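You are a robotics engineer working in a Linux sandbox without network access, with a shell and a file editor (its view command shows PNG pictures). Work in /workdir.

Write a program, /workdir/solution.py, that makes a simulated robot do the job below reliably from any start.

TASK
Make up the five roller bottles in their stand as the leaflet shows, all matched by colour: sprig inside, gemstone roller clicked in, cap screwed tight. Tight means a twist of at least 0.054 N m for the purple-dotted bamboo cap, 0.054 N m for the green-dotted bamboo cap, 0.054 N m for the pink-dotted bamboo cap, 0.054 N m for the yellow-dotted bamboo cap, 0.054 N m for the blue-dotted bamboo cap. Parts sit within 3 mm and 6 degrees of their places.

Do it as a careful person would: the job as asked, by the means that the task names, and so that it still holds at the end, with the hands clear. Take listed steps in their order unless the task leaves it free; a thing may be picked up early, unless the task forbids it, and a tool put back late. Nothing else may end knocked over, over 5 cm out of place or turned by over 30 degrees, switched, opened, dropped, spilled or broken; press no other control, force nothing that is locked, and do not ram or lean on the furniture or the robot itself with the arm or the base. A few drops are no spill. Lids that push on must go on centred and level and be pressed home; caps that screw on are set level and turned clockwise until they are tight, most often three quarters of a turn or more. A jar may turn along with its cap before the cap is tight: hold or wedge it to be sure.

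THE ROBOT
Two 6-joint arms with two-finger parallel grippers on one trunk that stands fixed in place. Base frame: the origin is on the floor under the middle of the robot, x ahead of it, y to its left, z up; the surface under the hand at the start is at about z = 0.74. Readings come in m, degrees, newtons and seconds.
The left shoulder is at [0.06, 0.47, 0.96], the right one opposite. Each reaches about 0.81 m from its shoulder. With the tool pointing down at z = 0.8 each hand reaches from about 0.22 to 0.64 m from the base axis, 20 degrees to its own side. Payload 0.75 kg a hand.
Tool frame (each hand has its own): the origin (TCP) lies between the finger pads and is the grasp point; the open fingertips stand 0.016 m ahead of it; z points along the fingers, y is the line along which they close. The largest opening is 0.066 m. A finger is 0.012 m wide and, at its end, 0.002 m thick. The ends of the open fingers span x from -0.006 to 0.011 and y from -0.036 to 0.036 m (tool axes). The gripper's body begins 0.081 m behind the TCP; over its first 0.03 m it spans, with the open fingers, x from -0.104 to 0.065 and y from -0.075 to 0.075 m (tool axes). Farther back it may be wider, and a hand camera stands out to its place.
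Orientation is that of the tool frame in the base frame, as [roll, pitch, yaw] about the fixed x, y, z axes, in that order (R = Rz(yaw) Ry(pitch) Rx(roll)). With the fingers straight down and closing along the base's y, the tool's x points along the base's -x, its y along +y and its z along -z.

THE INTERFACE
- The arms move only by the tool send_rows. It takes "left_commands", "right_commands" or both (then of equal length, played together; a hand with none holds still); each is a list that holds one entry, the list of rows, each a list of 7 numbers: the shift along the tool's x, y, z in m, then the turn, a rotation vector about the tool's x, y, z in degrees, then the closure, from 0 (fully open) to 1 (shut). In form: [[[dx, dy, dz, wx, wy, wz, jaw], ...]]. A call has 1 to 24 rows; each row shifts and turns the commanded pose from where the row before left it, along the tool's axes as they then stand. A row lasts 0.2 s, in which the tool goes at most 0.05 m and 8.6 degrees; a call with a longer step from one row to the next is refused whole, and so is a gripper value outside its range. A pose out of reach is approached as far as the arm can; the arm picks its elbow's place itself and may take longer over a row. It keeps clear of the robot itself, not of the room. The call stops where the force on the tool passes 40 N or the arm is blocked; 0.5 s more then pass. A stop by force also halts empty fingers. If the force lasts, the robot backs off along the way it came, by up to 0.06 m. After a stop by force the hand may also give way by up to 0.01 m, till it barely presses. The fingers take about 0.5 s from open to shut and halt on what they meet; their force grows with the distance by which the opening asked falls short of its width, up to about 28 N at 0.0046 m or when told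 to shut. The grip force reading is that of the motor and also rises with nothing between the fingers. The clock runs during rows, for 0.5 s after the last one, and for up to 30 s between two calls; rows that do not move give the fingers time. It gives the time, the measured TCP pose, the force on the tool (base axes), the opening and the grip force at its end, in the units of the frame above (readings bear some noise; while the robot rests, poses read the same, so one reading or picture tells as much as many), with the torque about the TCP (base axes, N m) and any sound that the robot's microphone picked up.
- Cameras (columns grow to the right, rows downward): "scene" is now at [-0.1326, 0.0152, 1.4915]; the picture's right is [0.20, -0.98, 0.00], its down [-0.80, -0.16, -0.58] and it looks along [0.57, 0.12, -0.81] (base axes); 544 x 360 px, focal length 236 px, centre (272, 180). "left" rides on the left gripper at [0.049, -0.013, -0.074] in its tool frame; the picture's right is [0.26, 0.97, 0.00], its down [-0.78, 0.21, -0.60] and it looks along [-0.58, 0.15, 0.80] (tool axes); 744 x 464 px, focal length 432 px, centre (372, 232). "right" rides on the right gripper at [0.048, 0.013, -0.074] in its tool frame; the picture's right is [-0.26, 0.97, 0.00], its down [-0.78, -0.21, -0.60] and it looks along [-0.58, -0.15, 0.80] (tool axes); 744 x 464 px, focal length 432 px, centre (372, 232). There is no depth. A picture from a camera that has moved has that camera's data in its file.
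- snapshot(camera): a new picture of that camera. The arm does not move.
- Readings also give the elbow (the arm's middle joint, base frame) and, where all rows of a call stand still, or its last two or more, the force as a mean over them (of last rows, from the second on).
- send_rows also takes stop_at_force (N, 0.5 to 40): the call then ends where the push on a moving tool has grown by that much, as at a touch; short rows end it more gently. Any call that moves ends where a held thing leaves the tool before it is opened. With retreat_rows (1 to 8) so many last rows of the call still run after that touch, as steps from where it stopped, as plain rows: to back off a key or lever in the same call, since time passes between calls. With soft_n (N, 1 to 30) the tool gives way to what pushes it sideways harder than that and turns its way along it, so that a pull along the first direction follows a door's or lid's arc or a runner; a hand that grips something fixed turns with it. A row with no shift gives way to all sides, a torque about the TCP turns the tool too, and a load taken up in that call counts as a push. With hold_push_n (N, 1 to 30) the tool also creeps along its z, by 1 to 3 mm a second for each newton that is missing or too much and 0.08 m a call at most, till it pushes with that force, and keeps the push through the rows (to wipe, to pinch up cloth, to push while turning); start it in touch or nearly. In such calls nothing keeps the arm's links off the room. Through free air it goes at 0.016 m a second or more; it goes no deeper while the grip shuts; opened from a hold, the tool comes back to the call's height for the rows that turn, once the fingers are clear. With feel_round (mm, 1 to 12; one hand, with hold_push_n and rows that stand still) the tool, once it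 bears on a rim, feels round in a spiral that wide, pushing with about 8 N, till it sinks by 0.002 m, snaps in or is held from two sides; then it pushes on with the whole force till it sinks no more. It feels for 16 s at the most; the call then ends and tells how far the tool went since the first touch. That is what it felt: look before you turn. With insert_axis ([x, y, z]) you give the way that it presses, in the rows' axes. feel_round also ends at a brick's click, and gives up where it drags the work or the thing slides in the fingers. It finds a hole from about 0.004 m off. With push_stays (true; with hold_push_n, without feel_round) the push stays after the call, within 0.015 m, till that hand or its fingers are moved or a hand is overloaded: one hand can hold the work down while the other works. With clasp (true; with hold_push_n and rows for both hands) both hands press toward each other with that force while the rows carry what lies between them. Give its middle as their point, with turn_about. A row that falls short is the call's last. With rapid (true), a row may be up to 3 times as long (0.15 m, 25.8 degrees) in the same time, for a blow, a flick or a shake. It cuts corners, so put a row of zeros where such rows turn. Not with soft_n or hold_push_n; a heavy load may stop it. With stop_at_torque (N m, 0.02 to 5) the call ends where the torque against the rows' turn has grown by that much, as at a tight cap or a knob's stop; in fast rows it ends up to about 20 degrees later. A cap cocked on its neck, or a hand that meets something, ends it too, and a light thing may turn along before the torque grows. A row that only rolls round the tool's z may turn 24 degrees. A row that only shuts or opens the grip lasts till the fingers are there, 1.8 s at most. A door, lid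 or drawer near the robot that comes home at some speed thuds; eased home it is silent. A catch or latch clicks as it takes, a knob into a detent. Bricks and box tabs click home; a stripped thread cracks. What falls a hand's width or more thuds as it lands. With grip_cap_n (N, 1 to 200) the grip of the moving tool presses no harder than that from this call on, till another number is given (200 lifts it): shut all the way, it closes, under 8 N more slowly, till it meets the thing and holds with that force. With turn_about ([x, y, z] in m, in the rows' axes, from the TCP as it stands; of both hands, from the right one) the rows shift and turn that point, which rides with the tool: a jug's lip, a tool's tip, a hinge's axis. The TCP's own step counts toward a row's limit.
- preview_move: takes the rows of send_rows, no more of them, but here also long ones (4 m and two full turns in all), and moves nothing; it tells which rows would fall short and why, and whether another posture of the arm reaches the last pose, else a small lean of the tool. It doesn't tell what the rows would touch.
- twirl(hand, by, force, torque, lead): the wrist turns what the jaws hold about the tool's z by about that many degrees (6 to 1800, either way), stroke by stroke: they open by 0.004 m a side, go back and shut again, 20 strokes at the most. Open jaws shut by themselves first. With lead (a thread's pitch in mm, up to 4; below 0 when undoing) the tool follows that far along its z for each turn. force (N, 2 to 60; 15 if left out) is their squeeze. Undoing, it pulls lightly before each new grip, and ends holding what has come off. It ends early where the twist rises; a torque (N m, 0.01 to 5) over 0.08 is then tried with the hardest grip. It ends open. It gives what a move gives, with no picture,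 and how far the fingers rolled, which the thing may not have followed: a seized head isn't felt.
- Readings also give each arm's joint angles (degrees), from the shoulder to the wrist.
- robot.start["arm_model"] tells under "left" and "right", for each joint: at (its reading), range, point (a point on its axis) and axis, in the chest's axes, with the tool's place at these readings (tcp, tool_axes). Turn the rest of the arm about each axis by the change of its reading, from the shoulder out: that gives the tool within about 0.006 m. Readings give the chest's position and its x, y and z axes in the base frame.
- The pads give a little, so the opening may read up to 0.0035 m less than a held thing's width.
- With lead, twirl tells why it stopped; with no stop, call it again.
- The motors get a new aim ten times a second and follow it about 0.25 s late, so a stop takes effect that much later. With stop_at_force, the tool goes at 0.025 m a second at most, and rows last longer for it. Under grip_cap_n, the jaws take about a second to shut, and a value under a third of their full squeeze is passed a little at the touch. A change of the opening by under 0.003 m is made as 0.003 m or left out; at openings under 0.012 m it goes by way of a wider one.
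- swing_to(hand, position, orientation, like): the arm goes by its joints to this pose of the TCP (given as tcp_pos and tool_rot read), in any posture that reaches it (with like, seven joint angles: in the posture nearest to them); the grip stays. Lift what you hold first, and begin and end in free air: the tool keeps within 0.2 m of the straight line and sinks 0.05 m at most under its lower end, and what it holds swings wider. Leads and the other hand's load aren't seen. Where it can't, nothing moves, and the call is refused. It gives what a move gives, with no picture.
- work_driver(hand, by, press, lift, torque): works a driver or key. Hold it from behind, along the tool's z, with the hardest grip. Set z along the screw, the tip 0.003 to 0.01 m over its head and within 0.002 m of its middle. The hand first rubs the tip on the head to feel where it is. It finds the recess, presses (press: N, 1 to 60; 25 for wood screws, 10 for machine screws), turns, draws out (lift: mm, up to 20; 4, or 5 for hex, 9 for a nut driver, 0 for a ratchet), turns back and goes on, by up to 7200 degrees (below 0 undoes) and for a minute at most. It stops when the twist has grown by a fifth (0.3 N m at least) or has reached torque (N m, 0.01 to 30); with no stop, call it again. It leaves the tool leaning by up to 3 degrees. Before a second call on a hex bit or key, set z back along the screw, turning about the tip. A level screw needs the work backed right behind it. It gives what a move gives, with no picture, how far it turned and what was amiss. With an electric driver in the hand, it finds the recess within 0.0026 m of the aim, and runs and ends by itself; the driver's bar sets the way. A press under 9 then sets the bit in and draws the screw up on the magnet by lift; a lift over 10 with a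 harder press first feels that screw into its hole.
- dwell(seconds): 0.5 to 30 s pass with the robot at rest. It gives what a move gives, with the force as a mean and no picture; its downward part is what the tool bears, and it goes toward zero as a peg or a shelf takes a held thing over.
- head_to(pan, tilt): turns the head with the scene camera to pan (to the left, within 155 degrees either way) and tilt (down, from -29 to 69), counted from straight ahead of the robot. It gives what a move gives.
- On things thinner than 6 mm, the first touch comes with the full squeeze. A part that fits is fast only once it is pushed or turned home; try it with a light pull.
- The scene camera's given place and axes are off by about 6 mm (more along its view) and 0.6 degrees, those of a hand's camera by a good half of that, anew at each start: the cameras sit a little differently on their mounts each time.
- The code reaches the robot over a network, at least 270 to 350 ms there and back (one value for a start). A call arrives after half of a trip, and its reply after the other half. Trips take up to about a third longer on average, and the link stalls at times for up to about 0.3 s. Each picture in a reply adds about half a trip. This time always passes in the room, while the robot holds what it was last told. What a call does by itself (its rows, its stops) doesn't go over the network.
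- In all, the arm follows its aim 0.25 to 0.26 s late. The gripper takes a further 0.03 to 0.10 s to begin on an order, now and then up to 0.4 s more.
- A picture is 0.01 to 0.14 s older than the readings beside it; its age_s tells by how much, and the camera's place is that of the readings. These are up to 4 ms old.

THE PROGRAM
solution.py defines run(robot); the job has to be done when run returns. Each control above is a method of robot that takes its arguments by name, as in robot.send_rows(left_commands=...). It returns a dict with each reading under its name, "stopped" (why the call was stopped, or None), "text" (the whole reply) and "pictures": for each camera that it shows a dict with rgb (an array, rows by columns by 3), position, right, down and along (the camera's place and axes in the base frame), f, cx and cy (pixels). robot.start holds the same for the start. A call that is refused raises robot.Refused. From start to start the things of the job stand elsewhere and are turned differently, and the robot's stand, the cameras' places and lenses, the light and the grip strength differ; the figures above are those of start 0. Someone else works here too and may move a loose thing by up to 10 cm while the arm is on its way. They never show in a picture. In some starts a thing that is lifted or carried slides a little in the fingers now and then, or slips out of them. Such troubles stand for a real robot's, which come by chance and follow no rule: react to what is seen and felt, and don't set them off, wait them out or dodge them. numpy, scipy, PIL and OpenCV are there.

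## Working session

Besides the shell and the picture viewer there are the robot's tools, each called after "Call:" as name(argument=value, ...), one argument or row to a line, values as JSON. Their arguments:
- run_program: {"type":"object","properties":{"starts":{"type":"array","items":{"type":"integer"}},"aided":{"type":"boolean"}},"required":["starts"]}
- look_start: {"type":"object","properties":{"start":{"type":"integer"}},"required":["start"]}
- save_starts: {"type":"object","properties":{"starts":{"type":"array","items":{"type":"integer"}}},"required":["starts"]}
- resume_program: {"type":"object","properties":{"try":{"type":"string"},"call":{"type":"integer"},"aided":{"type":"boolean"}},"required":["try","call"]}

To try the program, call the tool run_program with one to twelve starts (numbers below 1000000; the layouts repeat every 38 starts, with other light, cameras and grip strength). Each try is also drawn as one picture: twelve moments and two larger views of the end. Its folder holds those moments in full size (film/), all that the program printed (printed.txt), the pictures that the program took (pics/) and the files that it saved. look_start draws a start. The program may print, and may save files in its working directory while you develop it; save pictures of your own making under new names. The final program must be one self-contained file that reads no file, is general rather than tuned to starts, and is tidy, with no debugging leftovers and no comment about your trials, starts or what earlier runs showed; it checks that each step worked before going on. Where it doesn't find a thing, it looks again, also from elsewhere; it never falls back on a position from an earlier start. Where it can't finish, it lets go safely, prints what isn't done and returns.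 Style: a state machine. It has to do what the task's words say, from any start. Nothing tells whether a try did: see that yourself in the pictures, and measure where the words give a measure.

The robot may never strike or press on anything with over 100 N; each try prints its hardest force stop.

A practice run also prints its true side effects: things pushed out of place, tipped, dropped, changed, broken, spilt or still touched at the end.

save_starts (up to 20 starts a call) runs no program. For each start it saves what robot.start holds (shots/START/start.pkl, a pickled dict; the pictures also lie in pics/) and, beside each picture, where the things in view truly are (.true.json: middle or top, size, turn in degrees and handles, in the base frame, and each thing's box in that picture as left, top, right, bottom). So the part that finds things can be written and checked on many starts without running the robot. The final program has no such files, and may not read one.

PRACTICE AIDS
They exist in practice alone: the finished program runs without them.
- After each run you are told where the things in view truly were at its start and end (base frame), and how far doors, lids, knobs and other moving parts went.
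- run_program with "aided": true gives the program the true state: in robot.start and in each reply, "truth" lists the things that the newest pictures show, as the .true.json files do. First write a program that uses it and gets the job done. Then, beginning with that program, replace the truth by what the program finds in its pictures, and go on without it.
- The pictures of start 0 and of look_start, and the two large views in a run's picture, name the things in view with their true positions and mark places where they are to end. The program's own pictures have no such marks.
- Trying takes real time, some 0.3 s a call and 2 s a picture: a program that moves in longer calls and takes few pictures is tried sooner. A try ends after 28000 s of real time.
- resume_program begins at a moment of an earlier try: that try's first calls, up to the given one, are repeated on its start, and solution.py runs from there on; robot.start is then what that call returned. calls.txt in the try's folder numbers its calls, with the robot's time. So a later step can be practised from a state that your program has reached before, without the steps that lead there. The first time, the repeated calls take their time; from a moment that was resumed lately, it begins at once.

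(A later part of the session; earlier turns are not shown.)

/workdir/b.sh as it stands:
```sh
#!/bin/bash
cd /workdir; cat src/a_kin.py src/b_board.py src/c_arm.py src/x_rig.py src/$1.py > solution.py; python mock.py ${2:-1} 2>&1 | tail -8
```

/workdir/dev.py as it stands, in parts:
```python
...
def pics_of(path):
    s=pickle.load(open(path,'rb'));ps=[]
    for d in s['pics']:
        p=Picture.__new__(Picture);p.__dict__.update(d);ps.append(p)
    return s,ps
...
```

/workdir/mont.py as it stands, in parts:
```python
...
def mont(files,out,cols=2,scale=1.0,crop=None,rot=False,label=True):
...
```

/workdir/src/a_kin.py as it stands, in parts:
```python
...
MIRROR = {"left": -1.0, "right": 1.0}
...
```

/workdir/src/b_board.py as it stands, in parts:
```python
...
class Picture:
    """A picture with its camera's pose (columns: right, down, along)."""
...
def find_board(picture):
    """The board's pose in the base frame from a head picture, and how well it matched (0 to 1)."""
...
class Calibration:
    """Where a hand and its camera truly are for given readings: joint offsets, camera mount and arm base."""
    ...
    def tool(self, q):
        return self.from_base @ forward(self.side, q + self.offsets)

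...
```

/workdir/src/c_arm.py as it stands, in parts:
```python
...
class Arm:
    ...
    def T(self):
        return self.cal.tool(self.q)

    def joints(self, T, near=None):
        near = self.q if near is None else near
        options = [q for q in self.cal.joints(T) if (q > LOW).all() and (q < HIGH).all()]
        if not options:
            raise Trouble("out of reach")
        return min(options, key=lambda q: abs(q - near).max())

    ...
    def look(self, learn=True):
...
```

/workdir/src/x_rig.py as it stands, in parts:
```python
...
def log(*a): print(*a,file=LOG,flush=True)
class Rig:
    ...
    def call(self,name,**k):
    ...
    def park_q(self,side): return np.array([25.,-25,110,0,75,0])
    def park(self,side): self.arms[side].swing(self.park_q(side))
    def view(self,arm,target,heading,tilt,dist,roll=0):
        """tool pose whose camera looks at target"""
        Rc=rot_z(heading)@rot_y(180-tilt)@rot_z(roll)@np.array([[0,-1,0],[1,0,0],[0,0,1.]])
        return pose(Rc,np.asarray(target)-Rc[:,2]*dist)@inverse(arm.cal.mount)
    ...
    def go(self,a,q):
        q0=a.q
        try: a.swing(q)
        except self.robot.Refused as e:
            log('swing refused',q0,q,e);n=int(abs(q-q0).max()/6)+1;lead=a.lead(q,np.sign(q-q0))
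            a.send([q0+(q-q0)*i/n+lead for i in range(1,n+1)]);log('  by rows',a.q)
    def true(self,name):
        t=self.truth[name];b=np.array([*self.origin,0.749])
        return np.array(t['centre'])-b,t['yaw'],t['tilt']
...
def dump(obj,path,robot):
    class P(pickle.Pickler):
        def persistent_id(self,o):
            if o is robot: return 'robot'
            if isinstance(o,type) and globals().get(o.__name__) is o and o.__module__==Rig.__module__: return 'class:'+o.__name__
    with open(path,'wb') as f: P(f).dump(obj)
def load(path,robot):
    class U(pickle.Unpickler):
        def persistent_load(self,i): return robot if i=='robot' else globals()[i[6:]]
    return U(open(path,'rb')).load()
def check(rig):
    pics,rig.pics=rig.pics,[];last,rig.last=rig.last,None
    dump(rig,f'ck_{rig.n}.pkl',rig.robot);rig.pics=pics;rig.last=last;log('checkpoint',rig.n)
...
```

```bash
cd /workdir; cat src/x9.py src/x10.py src/x11.py src/x12.py src/x13.py; cat mock.py dev.py mont.py; ls shots/1 shots/1/pics; cat shots/1/pics/000_scene.true.json | head -c 2500
```

```text
def run(robot):
    rig=begin(robot,'010_start1/ck_58.pkl');L,R=rig.arms['left'],rig.arms['right']
    try:
        hole=np.array([0.045,0,0.028]);b=rig.true('heather roller bottle')[0];b[2]=0
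        G=grasp_pose(b+[0,0,0.06],azimuth(L,b)-20,25);L.grip(0.35);over(rig,L,G);L.line(moved(G,[0,0,0.06]));shot(rig,L,'above')
        L.line(moved(G,[0,0,0.008]),0.01);L.place(np.zeros(3),G[:3,3]);st(L,'at');shot(rig,L,'at')
        L.grip(1,4,grip_cap_n=15);st(L,'grip');foot=apply(inverse(L.T),b);axis=L.T[:3,:3].T@UP;log('foot',foot*1000);foot[1]=0;shot(rig,L,'held');tr(rig,'heather roller')
        L.line(moved(L.T,[0,0,0.11]));shot(rig,L,'lifted');tr(rig,'heather roller');log(apply(L.T,foot+axis*0.044)*1000)
        Rm=tool_axes(azimuth(L,hole),25);P=pose(Rm,hole-Rm@foot);L.line(moved(P,[0,0,0.09]),0.03);L.line(moved(P,[0,0,0.015]));L.glide([0,0,-0.005])
        watch(rig,R,hole+[0,0,0.04],65,72,0.21)
        L.place(foot,hole+[0,0,0.003],0.0004,0.0015);st(L,'hover',foot);shot(rig,L,'hoverL');shot(rig,R,'hoverR');tr(rig,'heather roller')
        for k in range(9):
            d=hole-apply(L.T,foot);L.glide(np.r_[d[:2]*0.5,-0.004],free=False,rest=2);st(L,'down',foot)
            if L.force[2]>6: break
        shot(rig,R,'inR');tr(rig,'heather roller','roller bottle stand')
        L.grip(0.4,3);L.line(moved(L.T,[0,0,0.08]));shot(rig,R,'relR');tr(rig,'heather roller','roller bottle stand');check(rig)
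        s=np.array([-0.075,0.208,0.056]);G=grasp_pose(s,-60,25,at=(0.004,0,0.011));L.grip(0.7);over(rig,L,G);L.line(moved(G,[0,0,0.03]));shot(rig,L,'sprig')
        L.line(moved(G,[0,0,0.005]),0.01);L.place(np.zeros(3),G[:3,3]);L.grip(1,4,grip_cap_n=5);st(L,'grip');shot(rig,L,'sprigheld')
        foot=apply(inverse(L.T),s*[1,1,0]);foot[1]=0;L.line(moved(L.T,[0,0,0.11]));shot(rig,L,'sprigup');tr(rig,'heather sprig')
        top=rig.true('heather roller bottle')[0]+[0,0,0.044];P=pose(Rm,top-Rm@foot);L.line(moved(P,[0,0,0.02]),0.03);L.place(foot,top+[0,0,0.004],0.0007,0.002);shot(rig,R,'sprigR');shot(rig,L,'sprigL')
        L.glide([0,0,-0.045]);st(L,'in',foot);shot(rig,R,'sprigin');L.grip(0.75,3);st(L,'open');L.line(moved(L.T,[0,0,0.05]));shot(rig,R,'sprigdone');shot(rig,L,'neck');tr(rig,'heather');log(rig.last.keys())
        away(rig,L);check(rig)
    finally: rig.save()
def run(robot):
    rig=begin(robot,'016_start1/ck_130.pkl');L,R=rig.arms['left'],rig.arms['right']
    try:
        top=np.array([0.045,0,0.094]);c=np.array([-0.106,-0.1,0.007]);d=hv(170)
        R.line(moved(R.T,[0,0,0.05]));at=np.array([0.004,0,0.012])
        pick(rig,R,grasp_pose(c+d*0.004,-10,0,at=at),0.62);H=R.T;shot(rig,R,'held0');R.line(moved(R.T,[0,0,0.06]))
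        c2=np.array([-0.03,-0.05,0.007]);M=pose(rot_z(90),c2-rot_z(90)@c);X=M@H;R.line(moved(X,[0,0,0.05]));R.line(moved(X,[0,0,0.006]));R.place(np.zeros(3),X[:3,3]+[0,0,0.0005],0.001,0.0007)
        M=R.T@inverse(H);c=apply(M,c);d=M[:3,:3]@d;log('put',c*1000,d);R.grip(0.62,3);R.line(moved(R.T,[0,0,0.03]));shot(rig,R,'put');tr(rig,'rose q');c[2]=0.007;R.line(moved(R.T,[0,0,0.08]))
        at=np.array([0.004,0,0.013]);pick(rig,R,grasp_pose(c+d*0.004,np.degrees(np.arctan2(-d[1],-d[0])),52,at=at),0.62);shot(rig,R,'held');tr(rig,'rose q')
        foot=apply(inverse(R.T),c-d*0.011);foot[1]=0;log('foot',foot*1000)
        R.line(moved(R.T,[0,0,0.14]));shot(rig,R,'up');tr(rig,'rose q');check(rig)
        Rm=tool_axes(azimuth(R,top)-22,38,180);P=pose(Rm,top-Rm@foot);over(rig,R,P,0.06);R.line(moved(P,[0,0,0.012]))
        log(R.q);watch(rig,L,top,-55,75,0.22)
        R.place(foot,top+[0,0,0.003],0.0004,0.0015);st(R,'hover',foot);shot(rig,R,'hoverR');shot(rig,L,'hoverL');tr(rig,'rose q','heather r');rig.foot=foot;check(rig);assert R.width>0.008
        for k in range(5):
            R.glide([0,0,-0.003],free=False,rest=2);st(R,'down',foot)
            if R.force[2]>3: break
        shot(rig,L,'inL');tr(rig,'rose q','heather r');q0=R.q.copy()
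        for F in (3,6,9,12,15,18,21,25,29):
            r=R.send([push_aim(R,q0,foot,F)],rest=3);st(R,'press %d'%F,foot)
            if r['stopped']: break
        shot(rig,L,'pressL');tr(rig,'rose q','heather r','roller bottle stand')
        R.send([push_aim(R,R.q,foot,0)],rest=2);R.grip(0.6,3);R.line(moved(R.T,[0,0,0.03]));shot(rig,L,'relL');shot(rig,R,'relR');tr(rig,'rose q','heather r','roller bottle stand');check(rig)
    finally: rig.save()
def run(robot):
    rig=begin(robot,'010_start1/ck_58.pkl');L,R=rig.arms['left'],rig.arms['right'];D=[]
    rig.go(R,np.array([55,5,100,0,60,0.]));A=forward('right',R.aim)
    for lean,head,roll in [(0,60,0),(0,0,0),(0,90,0),(0,180,0),(0,-90,0),(20,0,0),(35,0,0),(45,0,0),(55,0,0),(45,45,0),(55,45,0),(55,90,0),(30,0,170),(30,0,90),(30,0,-90),(70,45,0),(80,20,0)]:
        for x in (0.22,0.25,0.28,0.32,0.36):
            T=pose(tool_axes(head,lean,roll),[x,-0.1,0.93]);M=inverse(A)@T
            rows=[[*M[:3,3],*rotvec(M[:3,:3]),0]]+[[*(T[:3,:3].T@[0,0,-0.008]),0,0,0,0]]*23
            try: r=robot.preview_move(right_commands=[[[float(v) for v in w] for w in rows]]);t=r['text']
            except robot.Refused as e: t='REF '+str(e)
            D.append((lean,head,roll,x,t))
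    log(r.keys());pickle.dump(D,open('D.pkl','wb'))
def run(robot):
    rig=begin(robot,'021_start1/ck_202.pkl');L,R=rig.arms['left'],rig.arms['right']
    names=('pink-d','heather r','rose q')
    try:
        top=np.array([0.045,0,0.094]);c=np.array([-0.036,-0.264,0.0115]);d=hv(-140)
        R.line(moved(R.T,[0,0,0.06]));at=np.array([0.003,0,0.007])
        pick(rig,R,grasp_pose(c,40,0,at=at),0.4);H=R.T;shot(rig,R,'held0');R.line(moved(R.T,[0,0,0.06]))
        c2=np.array([-0.03,-0.05,0.0115]);M=pose(rot_z(40),c2-rot_z(40)@c);X=M@H;R.line(moved(X,[0,0,0.06]));R.line(moved(X,[0,0,0.006]));R.place(np.zeros(3),X[:3,3]+[0,0,0.0005],0.001,0.0007)
        M=R.T@inverse(H);c=apply(M,c);d=M[:3,:3]@d;log('put',c*1000,d);R.grip(0.4,3);R.line(moved(R.T,[0,0,0.03]));shot(rig,R,'put');tr(rig,'pink-d');c=rig.true('pink-dotted bamboo cap')[0];c[2]=0.0115;R.line(moved(R.T,[0,0,0.08]))
        at=np.array([0.003,0,0.008]);pick(rig,R,grasp_pose(c+d*0.005,np.degrees(np.arctan2(-d[1],-d[0])),52,at=at),0.4);shot(rig,R,'held');tr(rig,'pink-d')
        foot=apply(inverse(R.T),c-d*0.015);foot[1]=0;log('foot',foot*1000)
        R.line(moved(R.T,[0,0,0.14]))
        Rm=tool_axes(azimuth(R,top)-22,38,180);P=pose(Rm,top-Rm@foot);over(rig,R,P,0.06);R.line(moved(P,[0,0,0.022]))
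        R.place(foot,top+[0,0,0.017],0.0005,0.0015);st(R,'hover',foot);shot(rig,R,'hoverR');shot(rig,L,'hoverL');tr(rig,*names);rig.foot=foot;check(rig)
        for k in range(12):
            e=top-apply(R.T,foot);R.glide(np.r_[e[:2]*0.4,-0.0035],free=False,rest=2);st(R,'down',foot)
            if R.force[2]>3: break
        shot(rig,L,'inL');tr(rig,*names);q0=R.q.copy()
        for F in (3,6):
            r=R.send([push_aim(R,q0,foot,F)],rest=3);st(R,'press %d'%F,foot)
        shot(rig,L,'pressL');tr(rig,*names);check(rig)
        R.send([push_aim(R,R.q,foot,0)],rest=2);R.grip(0.4,3);R.line(moved(R.T,[0,0,0.04]));shot(rig,L,'relL');tr(rig,*names);check(rig)
        at=np.array([0,0,0.005]);c=rig.true('pink-dotted bamboo cap')[0];pick(rig,R,grasp_pose(c+[0,0,0.005],135,0,at=at),0.4,20);shot(rig,L,'regrip');tr(rig,*names);check(rig)
        pt=at;q0=R.q.copy();R.send([push_aim(R,q0,pt,4)],rest=2)
        for k in range(10):
            r=R.play([[0,0,0,0,0,12.,1]]*2,rest=2);st(R,'turn %d'%(24*k+24));log('   M',R.torque,'q6 %.1f'%R.q[5]);R.look(False);tr(rig,'pink-d','heather r')
        shot(rig,L,'end')
    finally: rig.save()
def run(robot):
    rig=begin(robot,'022_start1/ck_277.pkl');L,R=rig.arms['left'],rig.arms['right']
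    pt=np.array([0,0,0.005])
    def rel():
        R.look(False);c=rig.true('pink-dotted bamboo cap');b=rig.true('heather roller bottle');return 'capz %.0f cap %d bottle %d rel %d'%(c[0][2]*1000,c[1],b[1],(-277-(c[1]-b[1]))%360)
    try:
        q0=R.q.copy()
        for F in (10,10,20,30):
            R.grip(1,3,grip_cap_n=200);q0[5]=R.q[5];R.send([push_aim(R,q0,pt,F)],rest=2);R.send([push_aim(R,q0,pt,F)],rest=2)
            for k in range(8):
                M=[]
                for i in range(3): r=R.play([[0,0,0,0,0,10.,1]]);M.append(R.torque[2])
                log(F,'p',(R.T[:3,3]*1000).round(1),'F',R.force.round(1),'M',np.array(M),rel())
            R.aim[5]+=240;q0[5]=R.q[5];R.send([push_aim(R,q0,pt,0)],rest=1);R.grip(0.4,3);R.play([[0,0,0,0,0,-20.,0.4]]*12);R.aim[5]-=240
        M=[]
        for i in range(12): r=R.play([[0,0,0,0,0,10.,0.4]]);M.append(R.torque[2])
        log('free',np.array(M));log(rel())
    finally: rig.save()
import sys,pickle,json,runpy,numpy as np
sys.path.insert(0,'src')
from a_kin import *
class Mock:
    class Refused(Exception): pass
    def __init__(s,n):
        s.start=pickle.load(open(f'/workdir/shots/{n}/start.pkl','rb'))
        s.start['truth']=json.load(open(f'/workdir/shots/{n}/pics/000_scene.true.json'))['things']
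        s.T={h:pose(Rotation.from_euler('xyz',s.start[h+'_tool_rot'],degrees=True).as_matrix(),s.start[h+'_tcp_pos']) for h in('left','right')}
        s.n=0;s.q={h:np.delete(s.start[h+'_joint angles'],2) for h in s.T};s.X={h:inverse(s.T[h])@pose(np.array([p['right'],p['down'],p['along']]).T,p['position']) for h,p in s.start['pictures'].items() if h in s.T}
    def rep(s):
        r=dict(s.start);r['pictures']={}
        for h,T in s.T.items():
            r[h+'_tcp_pos']=list(T[:3,3]);r[h+'_tool_rot']=list(Rotation.from_matrix(T[:3,:3]).as_euler('xyz',degrees=True))
            r[h+'_joint angles']=list(np.insert(min(joints_for(h,T),key=lambda q:abs(q-s.q[h]).max()),2,0));s.q[h]=np.delete(r[h+'_joint angles'],2)
        s.n+=1
        return r
    def send_rows(s,**k):
        for h in s.T:
            if k.get(h+'_commands'):
                rows=k[h+'_commands'][0];assert 1<=len(rows)<=24
                for r in rows:
                    assert np.linalg.norm(r[:3])<=0.05 and (np.linalg.norm(r[3:6])<=8.6 or np.linalg.norm(r[3:5])<1e-6 and abs(r[5])<=24)
                    s.T[h]=s.T[h]@pose(from_rotvec(r[3:6]),r[:3])
                    if not joints_for(h,s.T[h]): print('OUT OF REACH',h,s.T[h][:3,3])
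        return s.rep()
    def swing_to(s,hand,position,orientation,like=None):
        s.T[hand]=pose(Rotation.from_euler('xyz',orientation,degrees=True).as_matrix(),position)
        if like: s.q[hand]=np.delete(like,2)
        return s.rep()
    def pic(s,c):
        p=dict(s.start['pictures'][c])
        if c in s.T:
            C=s.T[c]@s.X[c];p.update(right=C[:3,0],down=C[:3,1],along=C[:3,2],position=C[:3,3],rgb=p['rgb']*0+30)
        return p
    def snapshot(s,camera): return {'pictures':{camera:s.pic(camera)},'text':'','truth':s.start['truth'],'stopped':None}
    def __getattr__(s,n): return lambda **k:s.rep()
if __name__=='__main__':
    import os;os.makedirs('/tmp/mk',exist_ok=True);m=Mock(int(sys.argv[1]));os.chdir('/tmp/mk')
    runpy.run_path('/workdir/solution.py')['run'](m);print('calls',m.n)
import pickle,cv2,numpy as np,glob,json,sys
for _f in ('a_kin','b_board'): exec(open(f'/workdir/src/{_f}.py').read())
from mont import mont
np.set_printoptions(precision=2,suppress=True,linewidth=200)
def pics_of(path):
    s=pickle.load(open(path,'rb'));ps=[]
    for d in s['pics']:
        p=Picture.__new__(Picture);p.__dict__.update(d);ps.append(p)
    return s,ps
def ortho(p,c,half=0.03,px=0.0002):
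    a,b=np.meshgrid(np.arange(half,-half,-px),np.arange(half,-half,-px),indexing='ij')
    im=sample(p.rgb,p.project(np.stack([c[0]+a,c[1]+b,0*a+c[2]],-1)))[:,:,::-1].copy()
    n=im.shape[0]//2;cv2.drawMarker(im,(n,n),(0,0,255),cv2.MARKER_CROSS,8,1);return im
import sys,cv2,numpy as np,glob
def mont(files,out,cols=2,scale=1.0,crop=None,rot=False,label=True):
    ims=[]
    for f in files:
        i=cv2.imread(f) if isinstance(f,str) else f
        if crop: i=i[crop[1]:crop[3],crop[0]:crop[2]]
        if rot: i=i[::-1,::-1]
        i=cv2.resize(i,None,fx=scale,fy=scale,interpolation=cv2.INTER_CUBIC if scale>=1 else cv2.INTER_AREA)
        if label and isinstance(f,str): cv2.putText(i,f.split('/')[-1][:-4],(3,14),0,0.5,(0,255,255),1)
        ims.append(i)
    h=max(i.shape[0] for i in ims);w=max(i.shape[1] for i in ims)
    ims=[cv2.copyMakeBorder(i,0,h-i.shape[0],0,w-i.shape[1],0) for i in ims]
    while len(ims)%cols: ims.append(np.zeros_like(ims[0]))
    cv2.imwrite(out,np.vstack([np.hstack(ims[k:k+cols]) for k in range(0,len(ims),cols)]))
if __name__=='__main__':
    # mont.py run cols scale crop ids...
    run=sorted(glob.glob(f'runs/{sys.argv[1]}*'))[-1];cols=int(sys.argv[2]);sc=float(sys.argv[3])
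    crop=None if sys.argv[4]=='-' else [int(x) for x in sys.argv[4].split(',')]
    fs=[]
    for a in sys.argv[5:]:
        fs+=sorted(glob.glob(f'{run}/pics/{a}*.png')) or sorted(glob.glob(f'{run}/{a}*.png'))
    mont(fs,'v/m.png',cols,sc,crop)
shots/1:
pics
start.pkl

shots/1/pics:
000_left.json
000_left.png
000_left.true.json
000_right.json
000_right.png
000_right.true.json
000_scene.json
000_scene.png
000_scene.true.json
{"time_s": 0.0, "things": [{"name": "lavender roller bottle", "centre": [0.362, 0.292, 0.793], "size": [0.023, 0.023, 0.088], "yaw": -107.0, "tilt": 0, "foot_top_z": [0.749, 0.837], "box": [180, 180, 193, 195]}, {"name": "lavender sprig", "centre": [0.3, 0.229, 0.78], "size": [0.007, 0.007, 0.062], "yaw": -90.0, "tilt": 0, "foot_top_z": [0.749, 0.811]}, {"name": "rosemary roller bottle", "centre": [0.484, 0.263, 0.793], "size": [0.023, 0.023, 0.088], "yaw": -27.0, "tilt": 0, "foot_top_z": [0.749, 0.837], "box": [192, 155, 203, 168]}, {"name": "heather roller bottle", "centre": [0.512, 0.149, 0.793], "size": [0.023, 0.023, 0.088], "yaw": 118.0, "tilt": 0, "foot_top_z": [0.749, 0.837], "box": [221, 148, 230, 162]}, {"name": "heather sprig", "centre": [0.3, 0.193, 0.78], "size": [0.007, 0.007, 0.062], "yaw": -90.0, "tilt": 0, "foot_top_z": [0.749, 0.811]}, {"name": "goldenrod roller bottle", "centre": [0.354, 0.139, 0.793], "size": [0.023, 0.023, 0.088], "yaw": -102.0, "tilt": 0, "foot_top_z": [0.749, 0.837], "box": [222, 179, 231, 193]}, {"name": "goldenrod sprig", "centre": [0.3, 0.265, 0.78], "size": [0.007, 0.007, 0.062], "yaw": -90.0, "tilt": 0, "foot_top_z": [0.749, 0.811]}, {"name": "cornflower roller bottle", "centre": [0.484, 0.219, 0.793], "size": [0.023, 0.023, 0.088], "yaw": 97.0, "tilt": 0, "foot_top_z": [0.749, 0.837], "box": [204, 154, 213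, 169]}, {"name": "amethyst roller ball", "centre": [0.554, -0.202, 0.747], "size": [0.015, 0.015, 0.022], "yaw": -60.0, "tilt": 94, "foot_top_z": [0.737, 0.757]}, {"name": "purple-dotted bamboo cap", "centre": [0.509, -0.189, 0.76], "size": [0.023, 0.023, 0.03], "yaw": 44.0, "tilt": 90, "foot_top_z": [0.746, 0.775], "box": [299, 151, 308, 160]}, {"name": "jade roller ball", "centre": [0.423, -0.32, 0.756], "size": [0.015, 0.015, 0.022], "yaw": -34.0, "tilt": 94, "foot_top_z": [0.746, 0.766]}, {"name": "green-dotted bamboo cap", "centre": [0.443, -0.28, 0.761], "size": [0.023, 0.023, 0.03], "yaw": -109.0, "tilt": 90, "foot_top_z": [0.749, 0.773], "box": [324, 161, 330, 170]}, {"name": "pink-dotted bamboo cap", "centre": [0.339, -0.28, 0.761], "size": [0.023, 0.023, 0.03], "yaw": -48.0, "tilt": 90, "foot_top_z": [0.746, 0.775], "box": [328, 181, 338, 190]}, {"name": "citrine roller ball", "centre": [0.291, -0.389, 0.747], "size": [0.015, 0.015, 0.022], "yaw": -141.0, "tilt": 94, "foot_top_z": [0.737, 0.757]}, {"name": "yellow-dotted bamboo cap", "centre": [0.434, -0.223, 0.761], "size": [0.023, 0.023, 0.03], "y
```

View /workdir/start0/pics/000_scene.png

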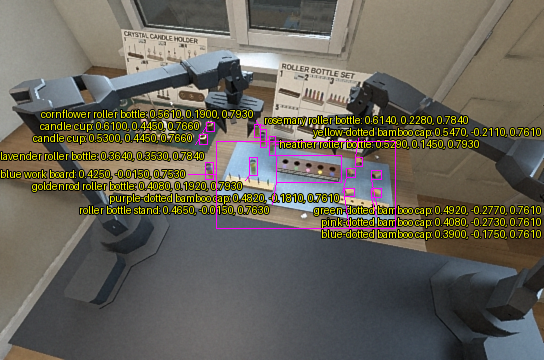

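```bash
cd /workdir; python -c "
from dev import *
s,ps=pics_of('runs/009_start1/state.pkl');print(len(ps),[ (p.side) for p in ps])
mont([p.rgb[::-1,::-1,::-1].copy() for p in [ps[0],ps[1],ps[2],ps[10],ps[11],ps[12]]],'v/m.png',2,1.0)
for p in ps[:20]: print(p.side,p.T[:3,3],p.T[:3,2])
"; cat stats_.py | head -40
```

```text
30 ['left', 'left', 'left', 'left', 'left', 'left', 'left', 'left', 'left', 'left', 'right', 'right', 'right', 'right', 'right', 'right', 'right', 'right', 'right', 'right', 'left', 'left', 'left', 'left', 'left', 'left', 'left', 'left', 'left', 'left']
left [-0.07  0.18  0.3 ] [ 0.31 -0.37 -0.88]
left [-0.1   0.3   0.31] [ 0.31 -0.15 -0.94]
left [-0.07  0.28  0.29] [ 0.5   0.06 -0.87]
left [0.03 0.25 0.27] [ 0.25 -0.43 -0.87]
left [-0.12  0.07  0.29] [ 0.12 -0.23 -0.96]
left [-0.11  0.19  0.28] [ 0.1  -0.14 -0.98]
left [-0.13  0.31  0.3 ] [ 0.16 -0.05 -0.99]
left [0.02 0.19 0.24] [-0.07  0.06 -1.  ]
left [0.01 0.26 0.21] [-0.14 -0.63 -0.76]
left [-0.18  0.18  0.21] [ 0.57  0.06 -0.82]
right [-0.08 -0.21  0.3 ] [ 0.31  0.24 -0.92]
right [-0.1  -0.29  0.31] [ 0.32  0.12 -0.94]
right [-0.06 -0.27  0.29] [ 0.49 -0.08 -0.87]
right [ 0.02 -0.25  0.27] [ 0.25  0.43 -0.87]
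right [-0.12 -0.07  0.29] [ 0.11  0.23 -0.97]
right [-0.11 -0.19  0.28] [ 0.11  0.14 -0.98]
right [-0.13 -0.31  0.29] [ 0.17  0.04 -0.99]
right [ 0.02 -0.19  0.24] [-0.07 -0.06 -1.  ]
right [ 0.   -0.26  0.21] [-0.13  0.63 -0.76]
right [-0.18 -0.18  0.22] [ 0.57 -0.07 -0.82]
import json,collections,pickle,numpy as np
allt=collections.defaultdict(list)
for s in range(38):
    d=json.load(open(f'shots/{s}/pics/000_scene.true.json'))['things']
    for t in d: allt[t['name']].append((s,t))
for n,l in sorted(allt.items()):
    c=np.array([t['centre'] for s,t in l])
    print(n,len(l),'size',l[0][1]['size'],'min',c.min(0),'max',c.max(0),'tilt',sorted(set(t['tilt'] for s,t in l)), [k for k in l[0][1] if k not in('name','centre','size','yaw','tilt','foot_top_z','box')])
for n in ['roller bottle stand','blue work board']:
    print(n,[(s,t['centre'],t['yaw']) for s,t in allt[n]])
```

View /workdir/v/m.png

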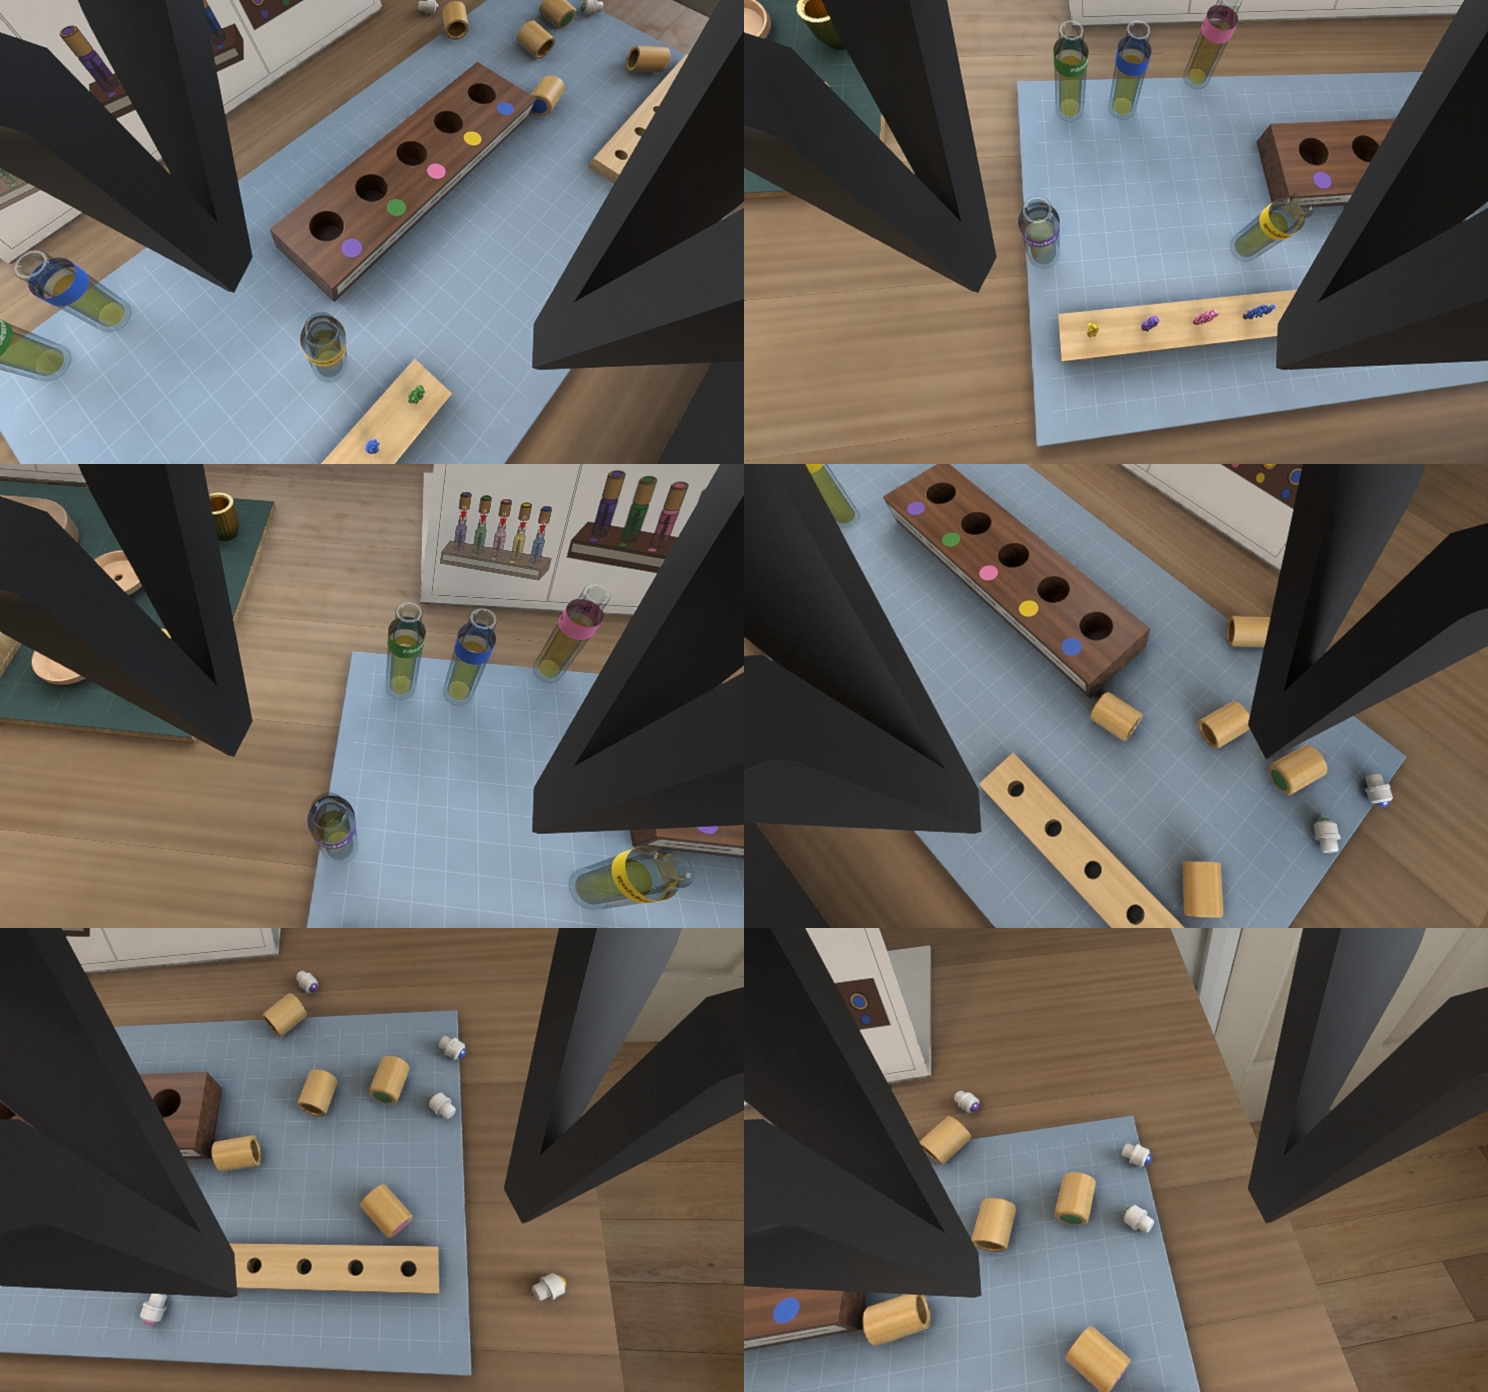

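```bash
cd /workdir; ls runs/016_start1/*.png runs/02[012]_start1/*.png | tr '\n' ' '; python -c "
from mont import *
fs=sorted(glob.glob('runs/016_start1/[0-9]*.png'))
mont([f for f in fs if any(k in f for k in ('above','held','lifted','hover','sprigL','sprigR','neck','sprigdone'))],'v/m.png',3,0.66)"
```

```text
runs/016_start1/062_above.png runs/016_start1/072_at.png runs/016_start1/074_held.png runs/016_start1/076_lifted.png runs/016_start1/090_hoverL.png runs/016_start1/091_hoverR.png runs/016_start1/096_inR.png runs/016_start1/099_relR.png runs/016_start1/103_sprig.png runs/016_start1/114_sprigheld.png runs/016_start1/116_sprigup.png runs/016_start1/121_sprigR.png runs/016_start1/122_sprigL.png runs/016_start1/124_sprigin.png runs/016_start1/127_sprigdone.png runs/016_start1/128_neck.png runs/016_start1/film.png runs/020_start1/150_held0.png runs/020_start1/157_put.png runs/020_start1/172_held.png runs/020_start1/174_up.png runs/020_start1/film.png runs/021_start1/144_held0.png runs/021_start1/153_put.png runs/021_start1/172_held.png runs/021_start1/174_up.png runs/021_start1/183_hoverR.png runs/021_start1/184_hoverL.png runs/021_start1/187_inL.png runs/021_start1/197_pressL.png runs/021_start1/201_relL.png runs/021_start1/202_relR.png runs/021_start1/film.png runs/022_start1/219_held0.png runs/022_start1/228_put.png runs/022_start1/238_held.png runs/022_start1/251_hoverR.png runs/022_start1/252_hoverL.png runs/022_start1/261_inL.png runs/022_start1/264_pressL.png runs/022_start1/268_relL.png runs/022_start1/277_regrip.png runs/022_start1/299_end.png runs/022_start1/film.png 
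```

View /workdir/v/m.png

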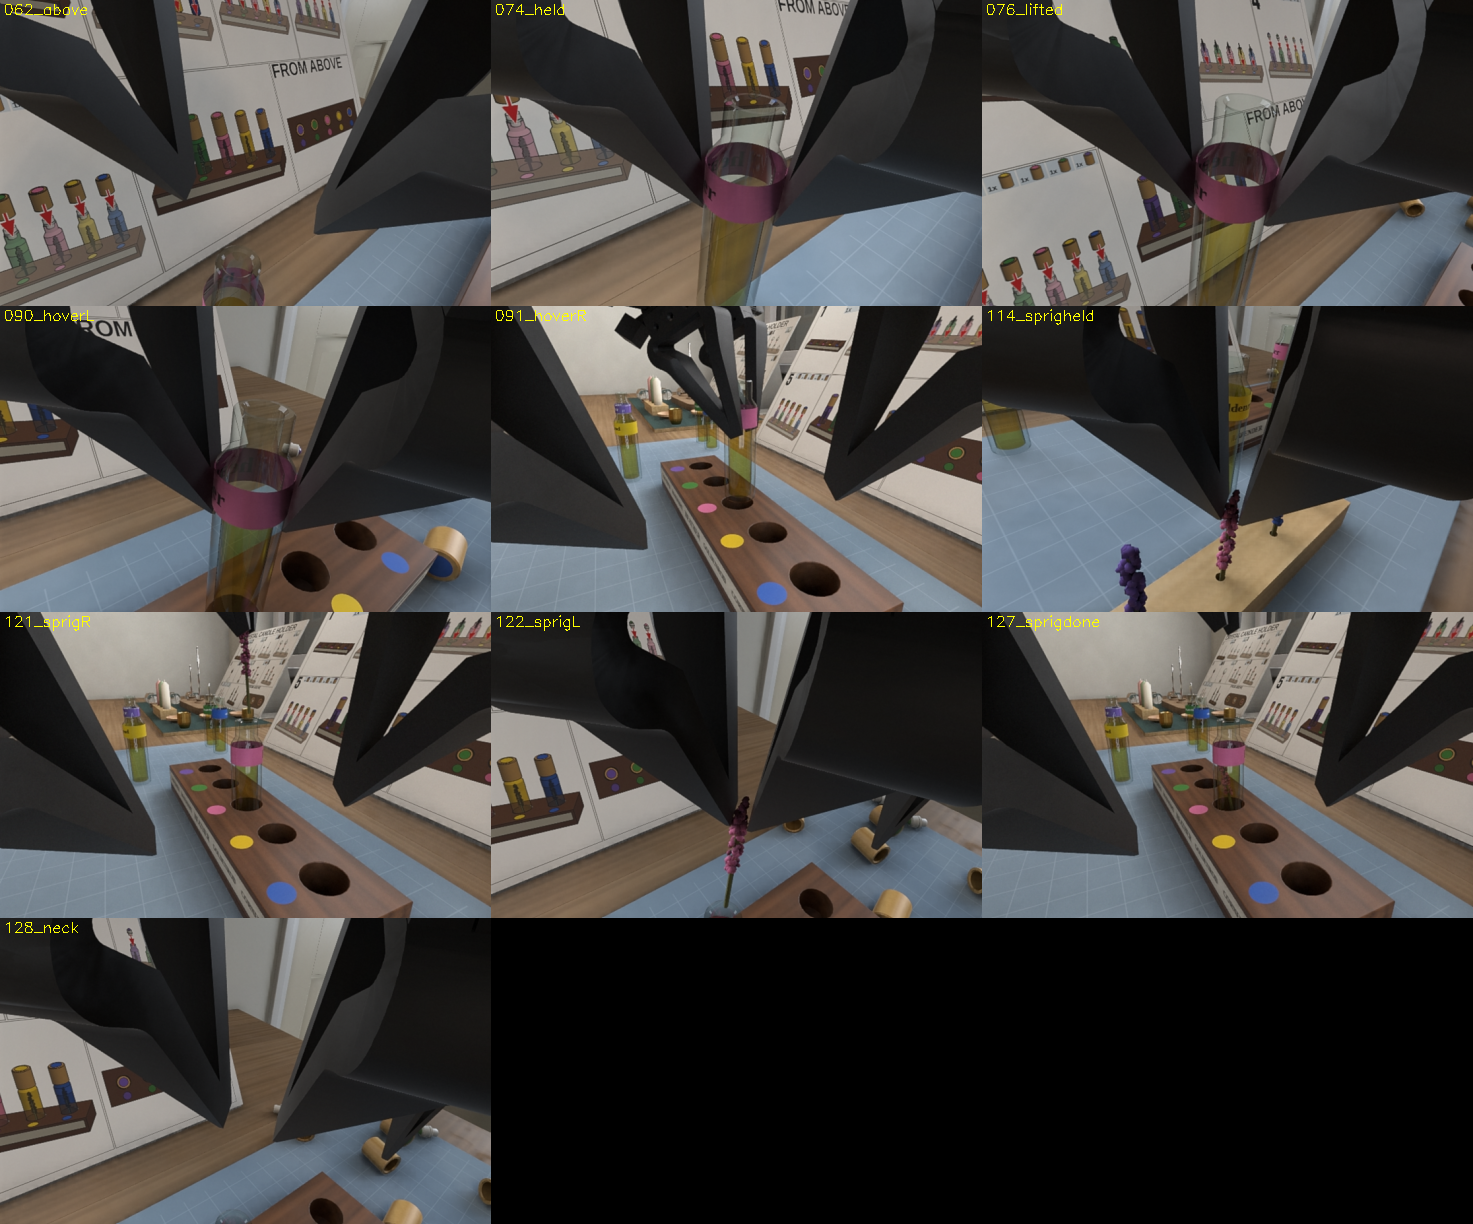

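```bash
cd /workdir; python -c "
from mont import *
fs=['021_start1/144_held0','021_start1/153_put','021_start1/183_hoverR','021_start1/184_hoverL','021_start1/201_relL','021_start1/202_relR','022_start1/219_held0','022_start1/228_put','022_start1/251_hoverR','022_start1/252_hoverL','022_start1/268_relL','022_start1/277_regrip']
mont(['runs/'+f+'.png' for f in fs],'v/m.png',4,1.0,crop=[190,60,560,420])"
```

```text
(no output)
```

View /workdir/v/m.png

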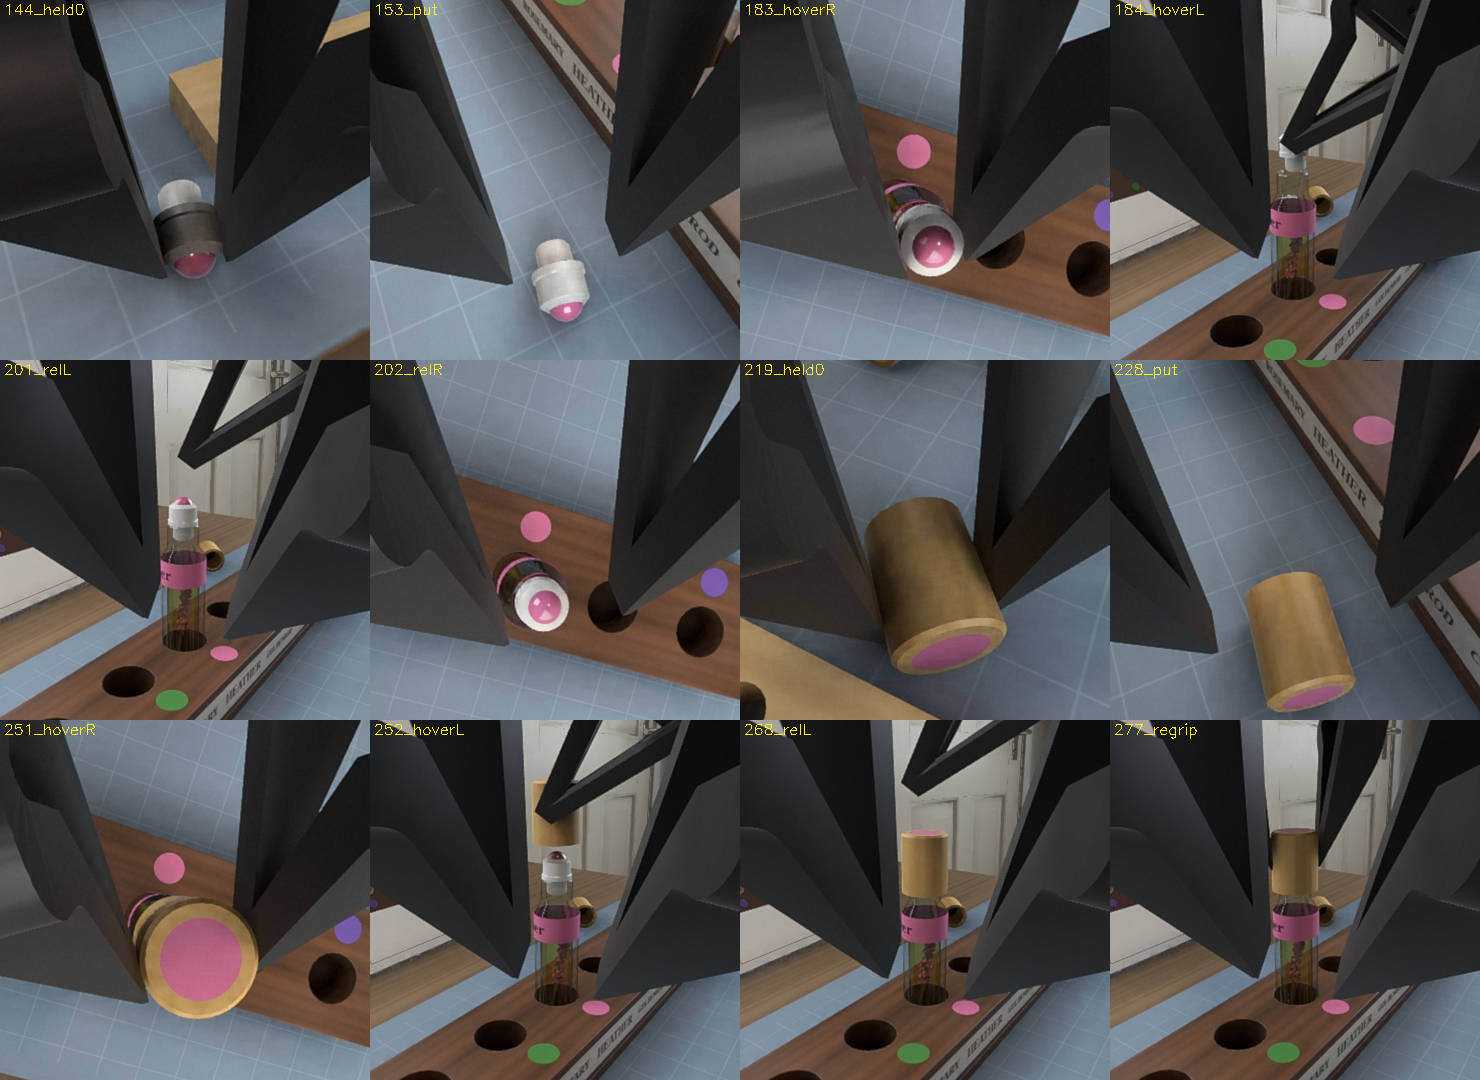

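```bash
cd /workdir; cat > t20.py <<'E'
import json,collections,numpy as np,cv2
im=np.full((760,1400,3),255,np.uint8)
def px(p): return (int(700-p[1]*1100),int(460-p[0]*1100))
other=collections.defaultdict(list)
for s in range(38):
    T={}
    for c in('scene','left','right'):
        for t in json.load(open(f'shots/{s}/pics/000_{c}.true.json'))['things']: T[t['name']]=t
    b=T.get('blue work board');
    if b is None:
        st=T.get('roller bottle stand')
        if st is None: print('no board',s);continue
        o=np.array(st['centre'][:2])-[0.04,0]
    else: o=np.array(b['centre'][:2])
    for n,t in T.items():
        p=np.array(t['centre'][:2])-o
        col=(255,0,0) if 'roller bottle' in n and 'stand' not in n else (0,140,255) if 'bamboo' in n else (0,160,0) if 'roller ball' in n else (200,0,200) if 'sprig' in n else None
        if col is None: other[n].append((s,(p*1000).round().astype(int).tolist(),t['size']));col=(0,0,0)
        cv2.circle(im,px(p),3,col,-1)
cv2.rectangle(im,px((0.14,0.32)),px((-0.14,-0.32)),(0,0,0),1)
for x in np.arange(-0.2,0.41,0.1): cv2.putText(im,'%.1f'%x,px((x,0.62)),0,0.4,(0,0,0))
for y in np.arange(-0.6,0.61,0.1): cv2.putText(im,'%.1f'%y,px((-0.25,y)),0,0.4,(0,0,0))
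cv2.imwrite('v/m.png',im)
for n,l in other.items(): print(n,len(l),l[:3])
E
python t20.py
```

```text
no board 1
no board 2
no board 3
no board 5
no board 6
no board 7
no board 8
no board 11
no board 13
no board 14
no board 15
no board 16
no board 17
no board 18
no board 19
no board 20
no board 21
no board 23
no board 24
no board 25
no board 26
no board 27
no board 28
no board 29
no board 30
no board 31
no board 34
no board 35
roller bottle stand 10 [(0, [40, 0], [0.244, 0.064, 0.028]), (4, [40, 0], [0.244, 0.064, 0.028]), (9, [40, 0], [0.244, 0.064, 0.028])]
blue work board 9 [(0, [0, 0], [0.64, 0.28, 0.027]), (9, [0, 0], [0.64, 0.28, 0.027]), (10, [0, 0], [0.64, 0.28, 0.027])]
candle cup 6 [(0, [185, 460], [0.03, 0.03, 0.034]), (9, [105, 460], [0.03, 0.03, 0.034]), (10, [105, 460], [0.03, 0.03, 0.034])]
drip dish 1 [(22, [105, 535], [0.054, 0.054, 0.014])]
cream candle 1 [(22, [95, 613], [0.021, 0.021, 0.09])]
```

View /workdir/v/m.png

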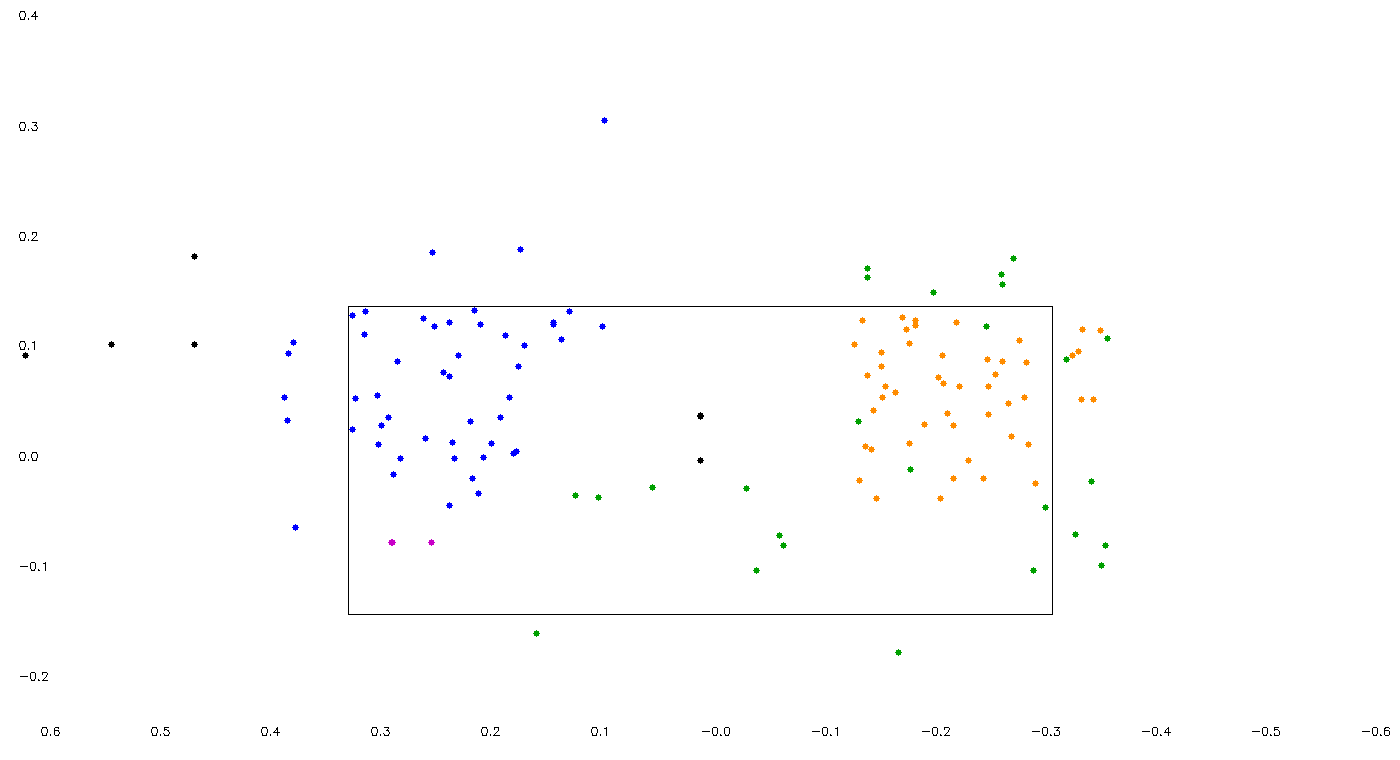

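```bash
cd /workdir; df -h . | tail -1; ls runs/009_start1/pics | head -8; head -12 runs/009_start1/calls.txt | cut -c1-150; cat > src/x14.py <<'E'
VIEWS=[(0.0,0.1,0,25,.33,0),(0.0,0.25,10,20,.33,-20),(0.1,0.3,30,30,.33,0),(0.1,0.12,-20,30,.31,30),(-0.08,0.0,0,15,.3,60),(-0.1,0.15,0,10,.28,-90),
       (-0.08,0.33,20,10,.3,90),(0.0,0.2,0,-5,.24,150),(0.05,0.36,20,20,.3,-60),(0.15,0.2,0,25,.3,-10),(-0.03,0.1,-50,40,.26,0),(-0.03,0.2,50,35,.26,-40)]
def run(robot):
    rig=Rig(robot);P=[]
    for s in rig.arms: rig.park(s)
    rig.call('head_to',pan=0,tilt=50)
    scene=Picture(rig.call('snapshot',camera='scene')['pictures']['scene']);ns=rig.n
    rig.board,sc=find_board(scene);log('board',rig.board[:3,3],sc)
    for s,a in rig.arms.items(): a.cal=Calibration(s,rig.board,a.mount)
    for s,a in rig.arms.items():
        m=-MIRROR[s]
        for x,y,head,tilt,dist,roll in VIEWS:
            tgt=np.array([x,y*m,0]);az=np.degrees(np.arctan2(*(tgt-a.cal.shoulder)[1::-1]))
            for k in range(8):
                T=rig.view(a,tgt,az+m*head*(1-k/8),tilt+4*k,dist,m*roll)
                if T[2,3]<0.15: T[2,3]=0.15
                try: q=a.joints(T,np.array([0,0,90,0,60,0]))
                except Trouble: continue
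                if q[2]>30 and q[4]>10 and abs(q[5])<165: break
            else: log('no view');continue
            rig.go(a,q);p=a.look();p.n=rig.n;p.rgb=None;P.append(p)
            log(rig.n,s,'view',q.round(0),T[:3,3],len(a.cal.views))
        log(s,a.cal.x,a.cal.errors,a.cal.doubt);rig.go(a,rig.park_q(s))
    for p in P: p.tool=rig.arms[p.side].cal.tool(p.q);p.T=p.tool@rig.arms[p.side].cal.mount
    scene.rgb=None;scene.n=ns
    pickle.dump(dict(truth=rig.truth,board=rig.board,origin=rig.origin,scene=scene.__dict__,pics=[p.__dict__ for p in P],cal={s:(a.cal.x,a.mount,a.cal.views,a.cal.errors) for s,a in rig.arms.items()}),open('survey.pkl','wb'));check(rig)
E
./b.sh x14
```

```text
/dev/vda        252G  2.1G   80G   3% /
000_left.json
000_left.png
000_right.json
000_right.png
000_scene.json
000_scene.png
004_scene.json
004_scene.png
1 1.6 s swing_to
2 3.3 s swing_to
3 4.6 s head_to
4 4.9 s snapshot
5 7.2 s swing_to
6 7.4 s snapshot
7 9.2 s swing_to
8 9.5 s snapshot
9 11.0 s swing_to
10 11.3 s snapshot
11 13.1 s swing_to
12 14.6 s swing_to
calls 29
```

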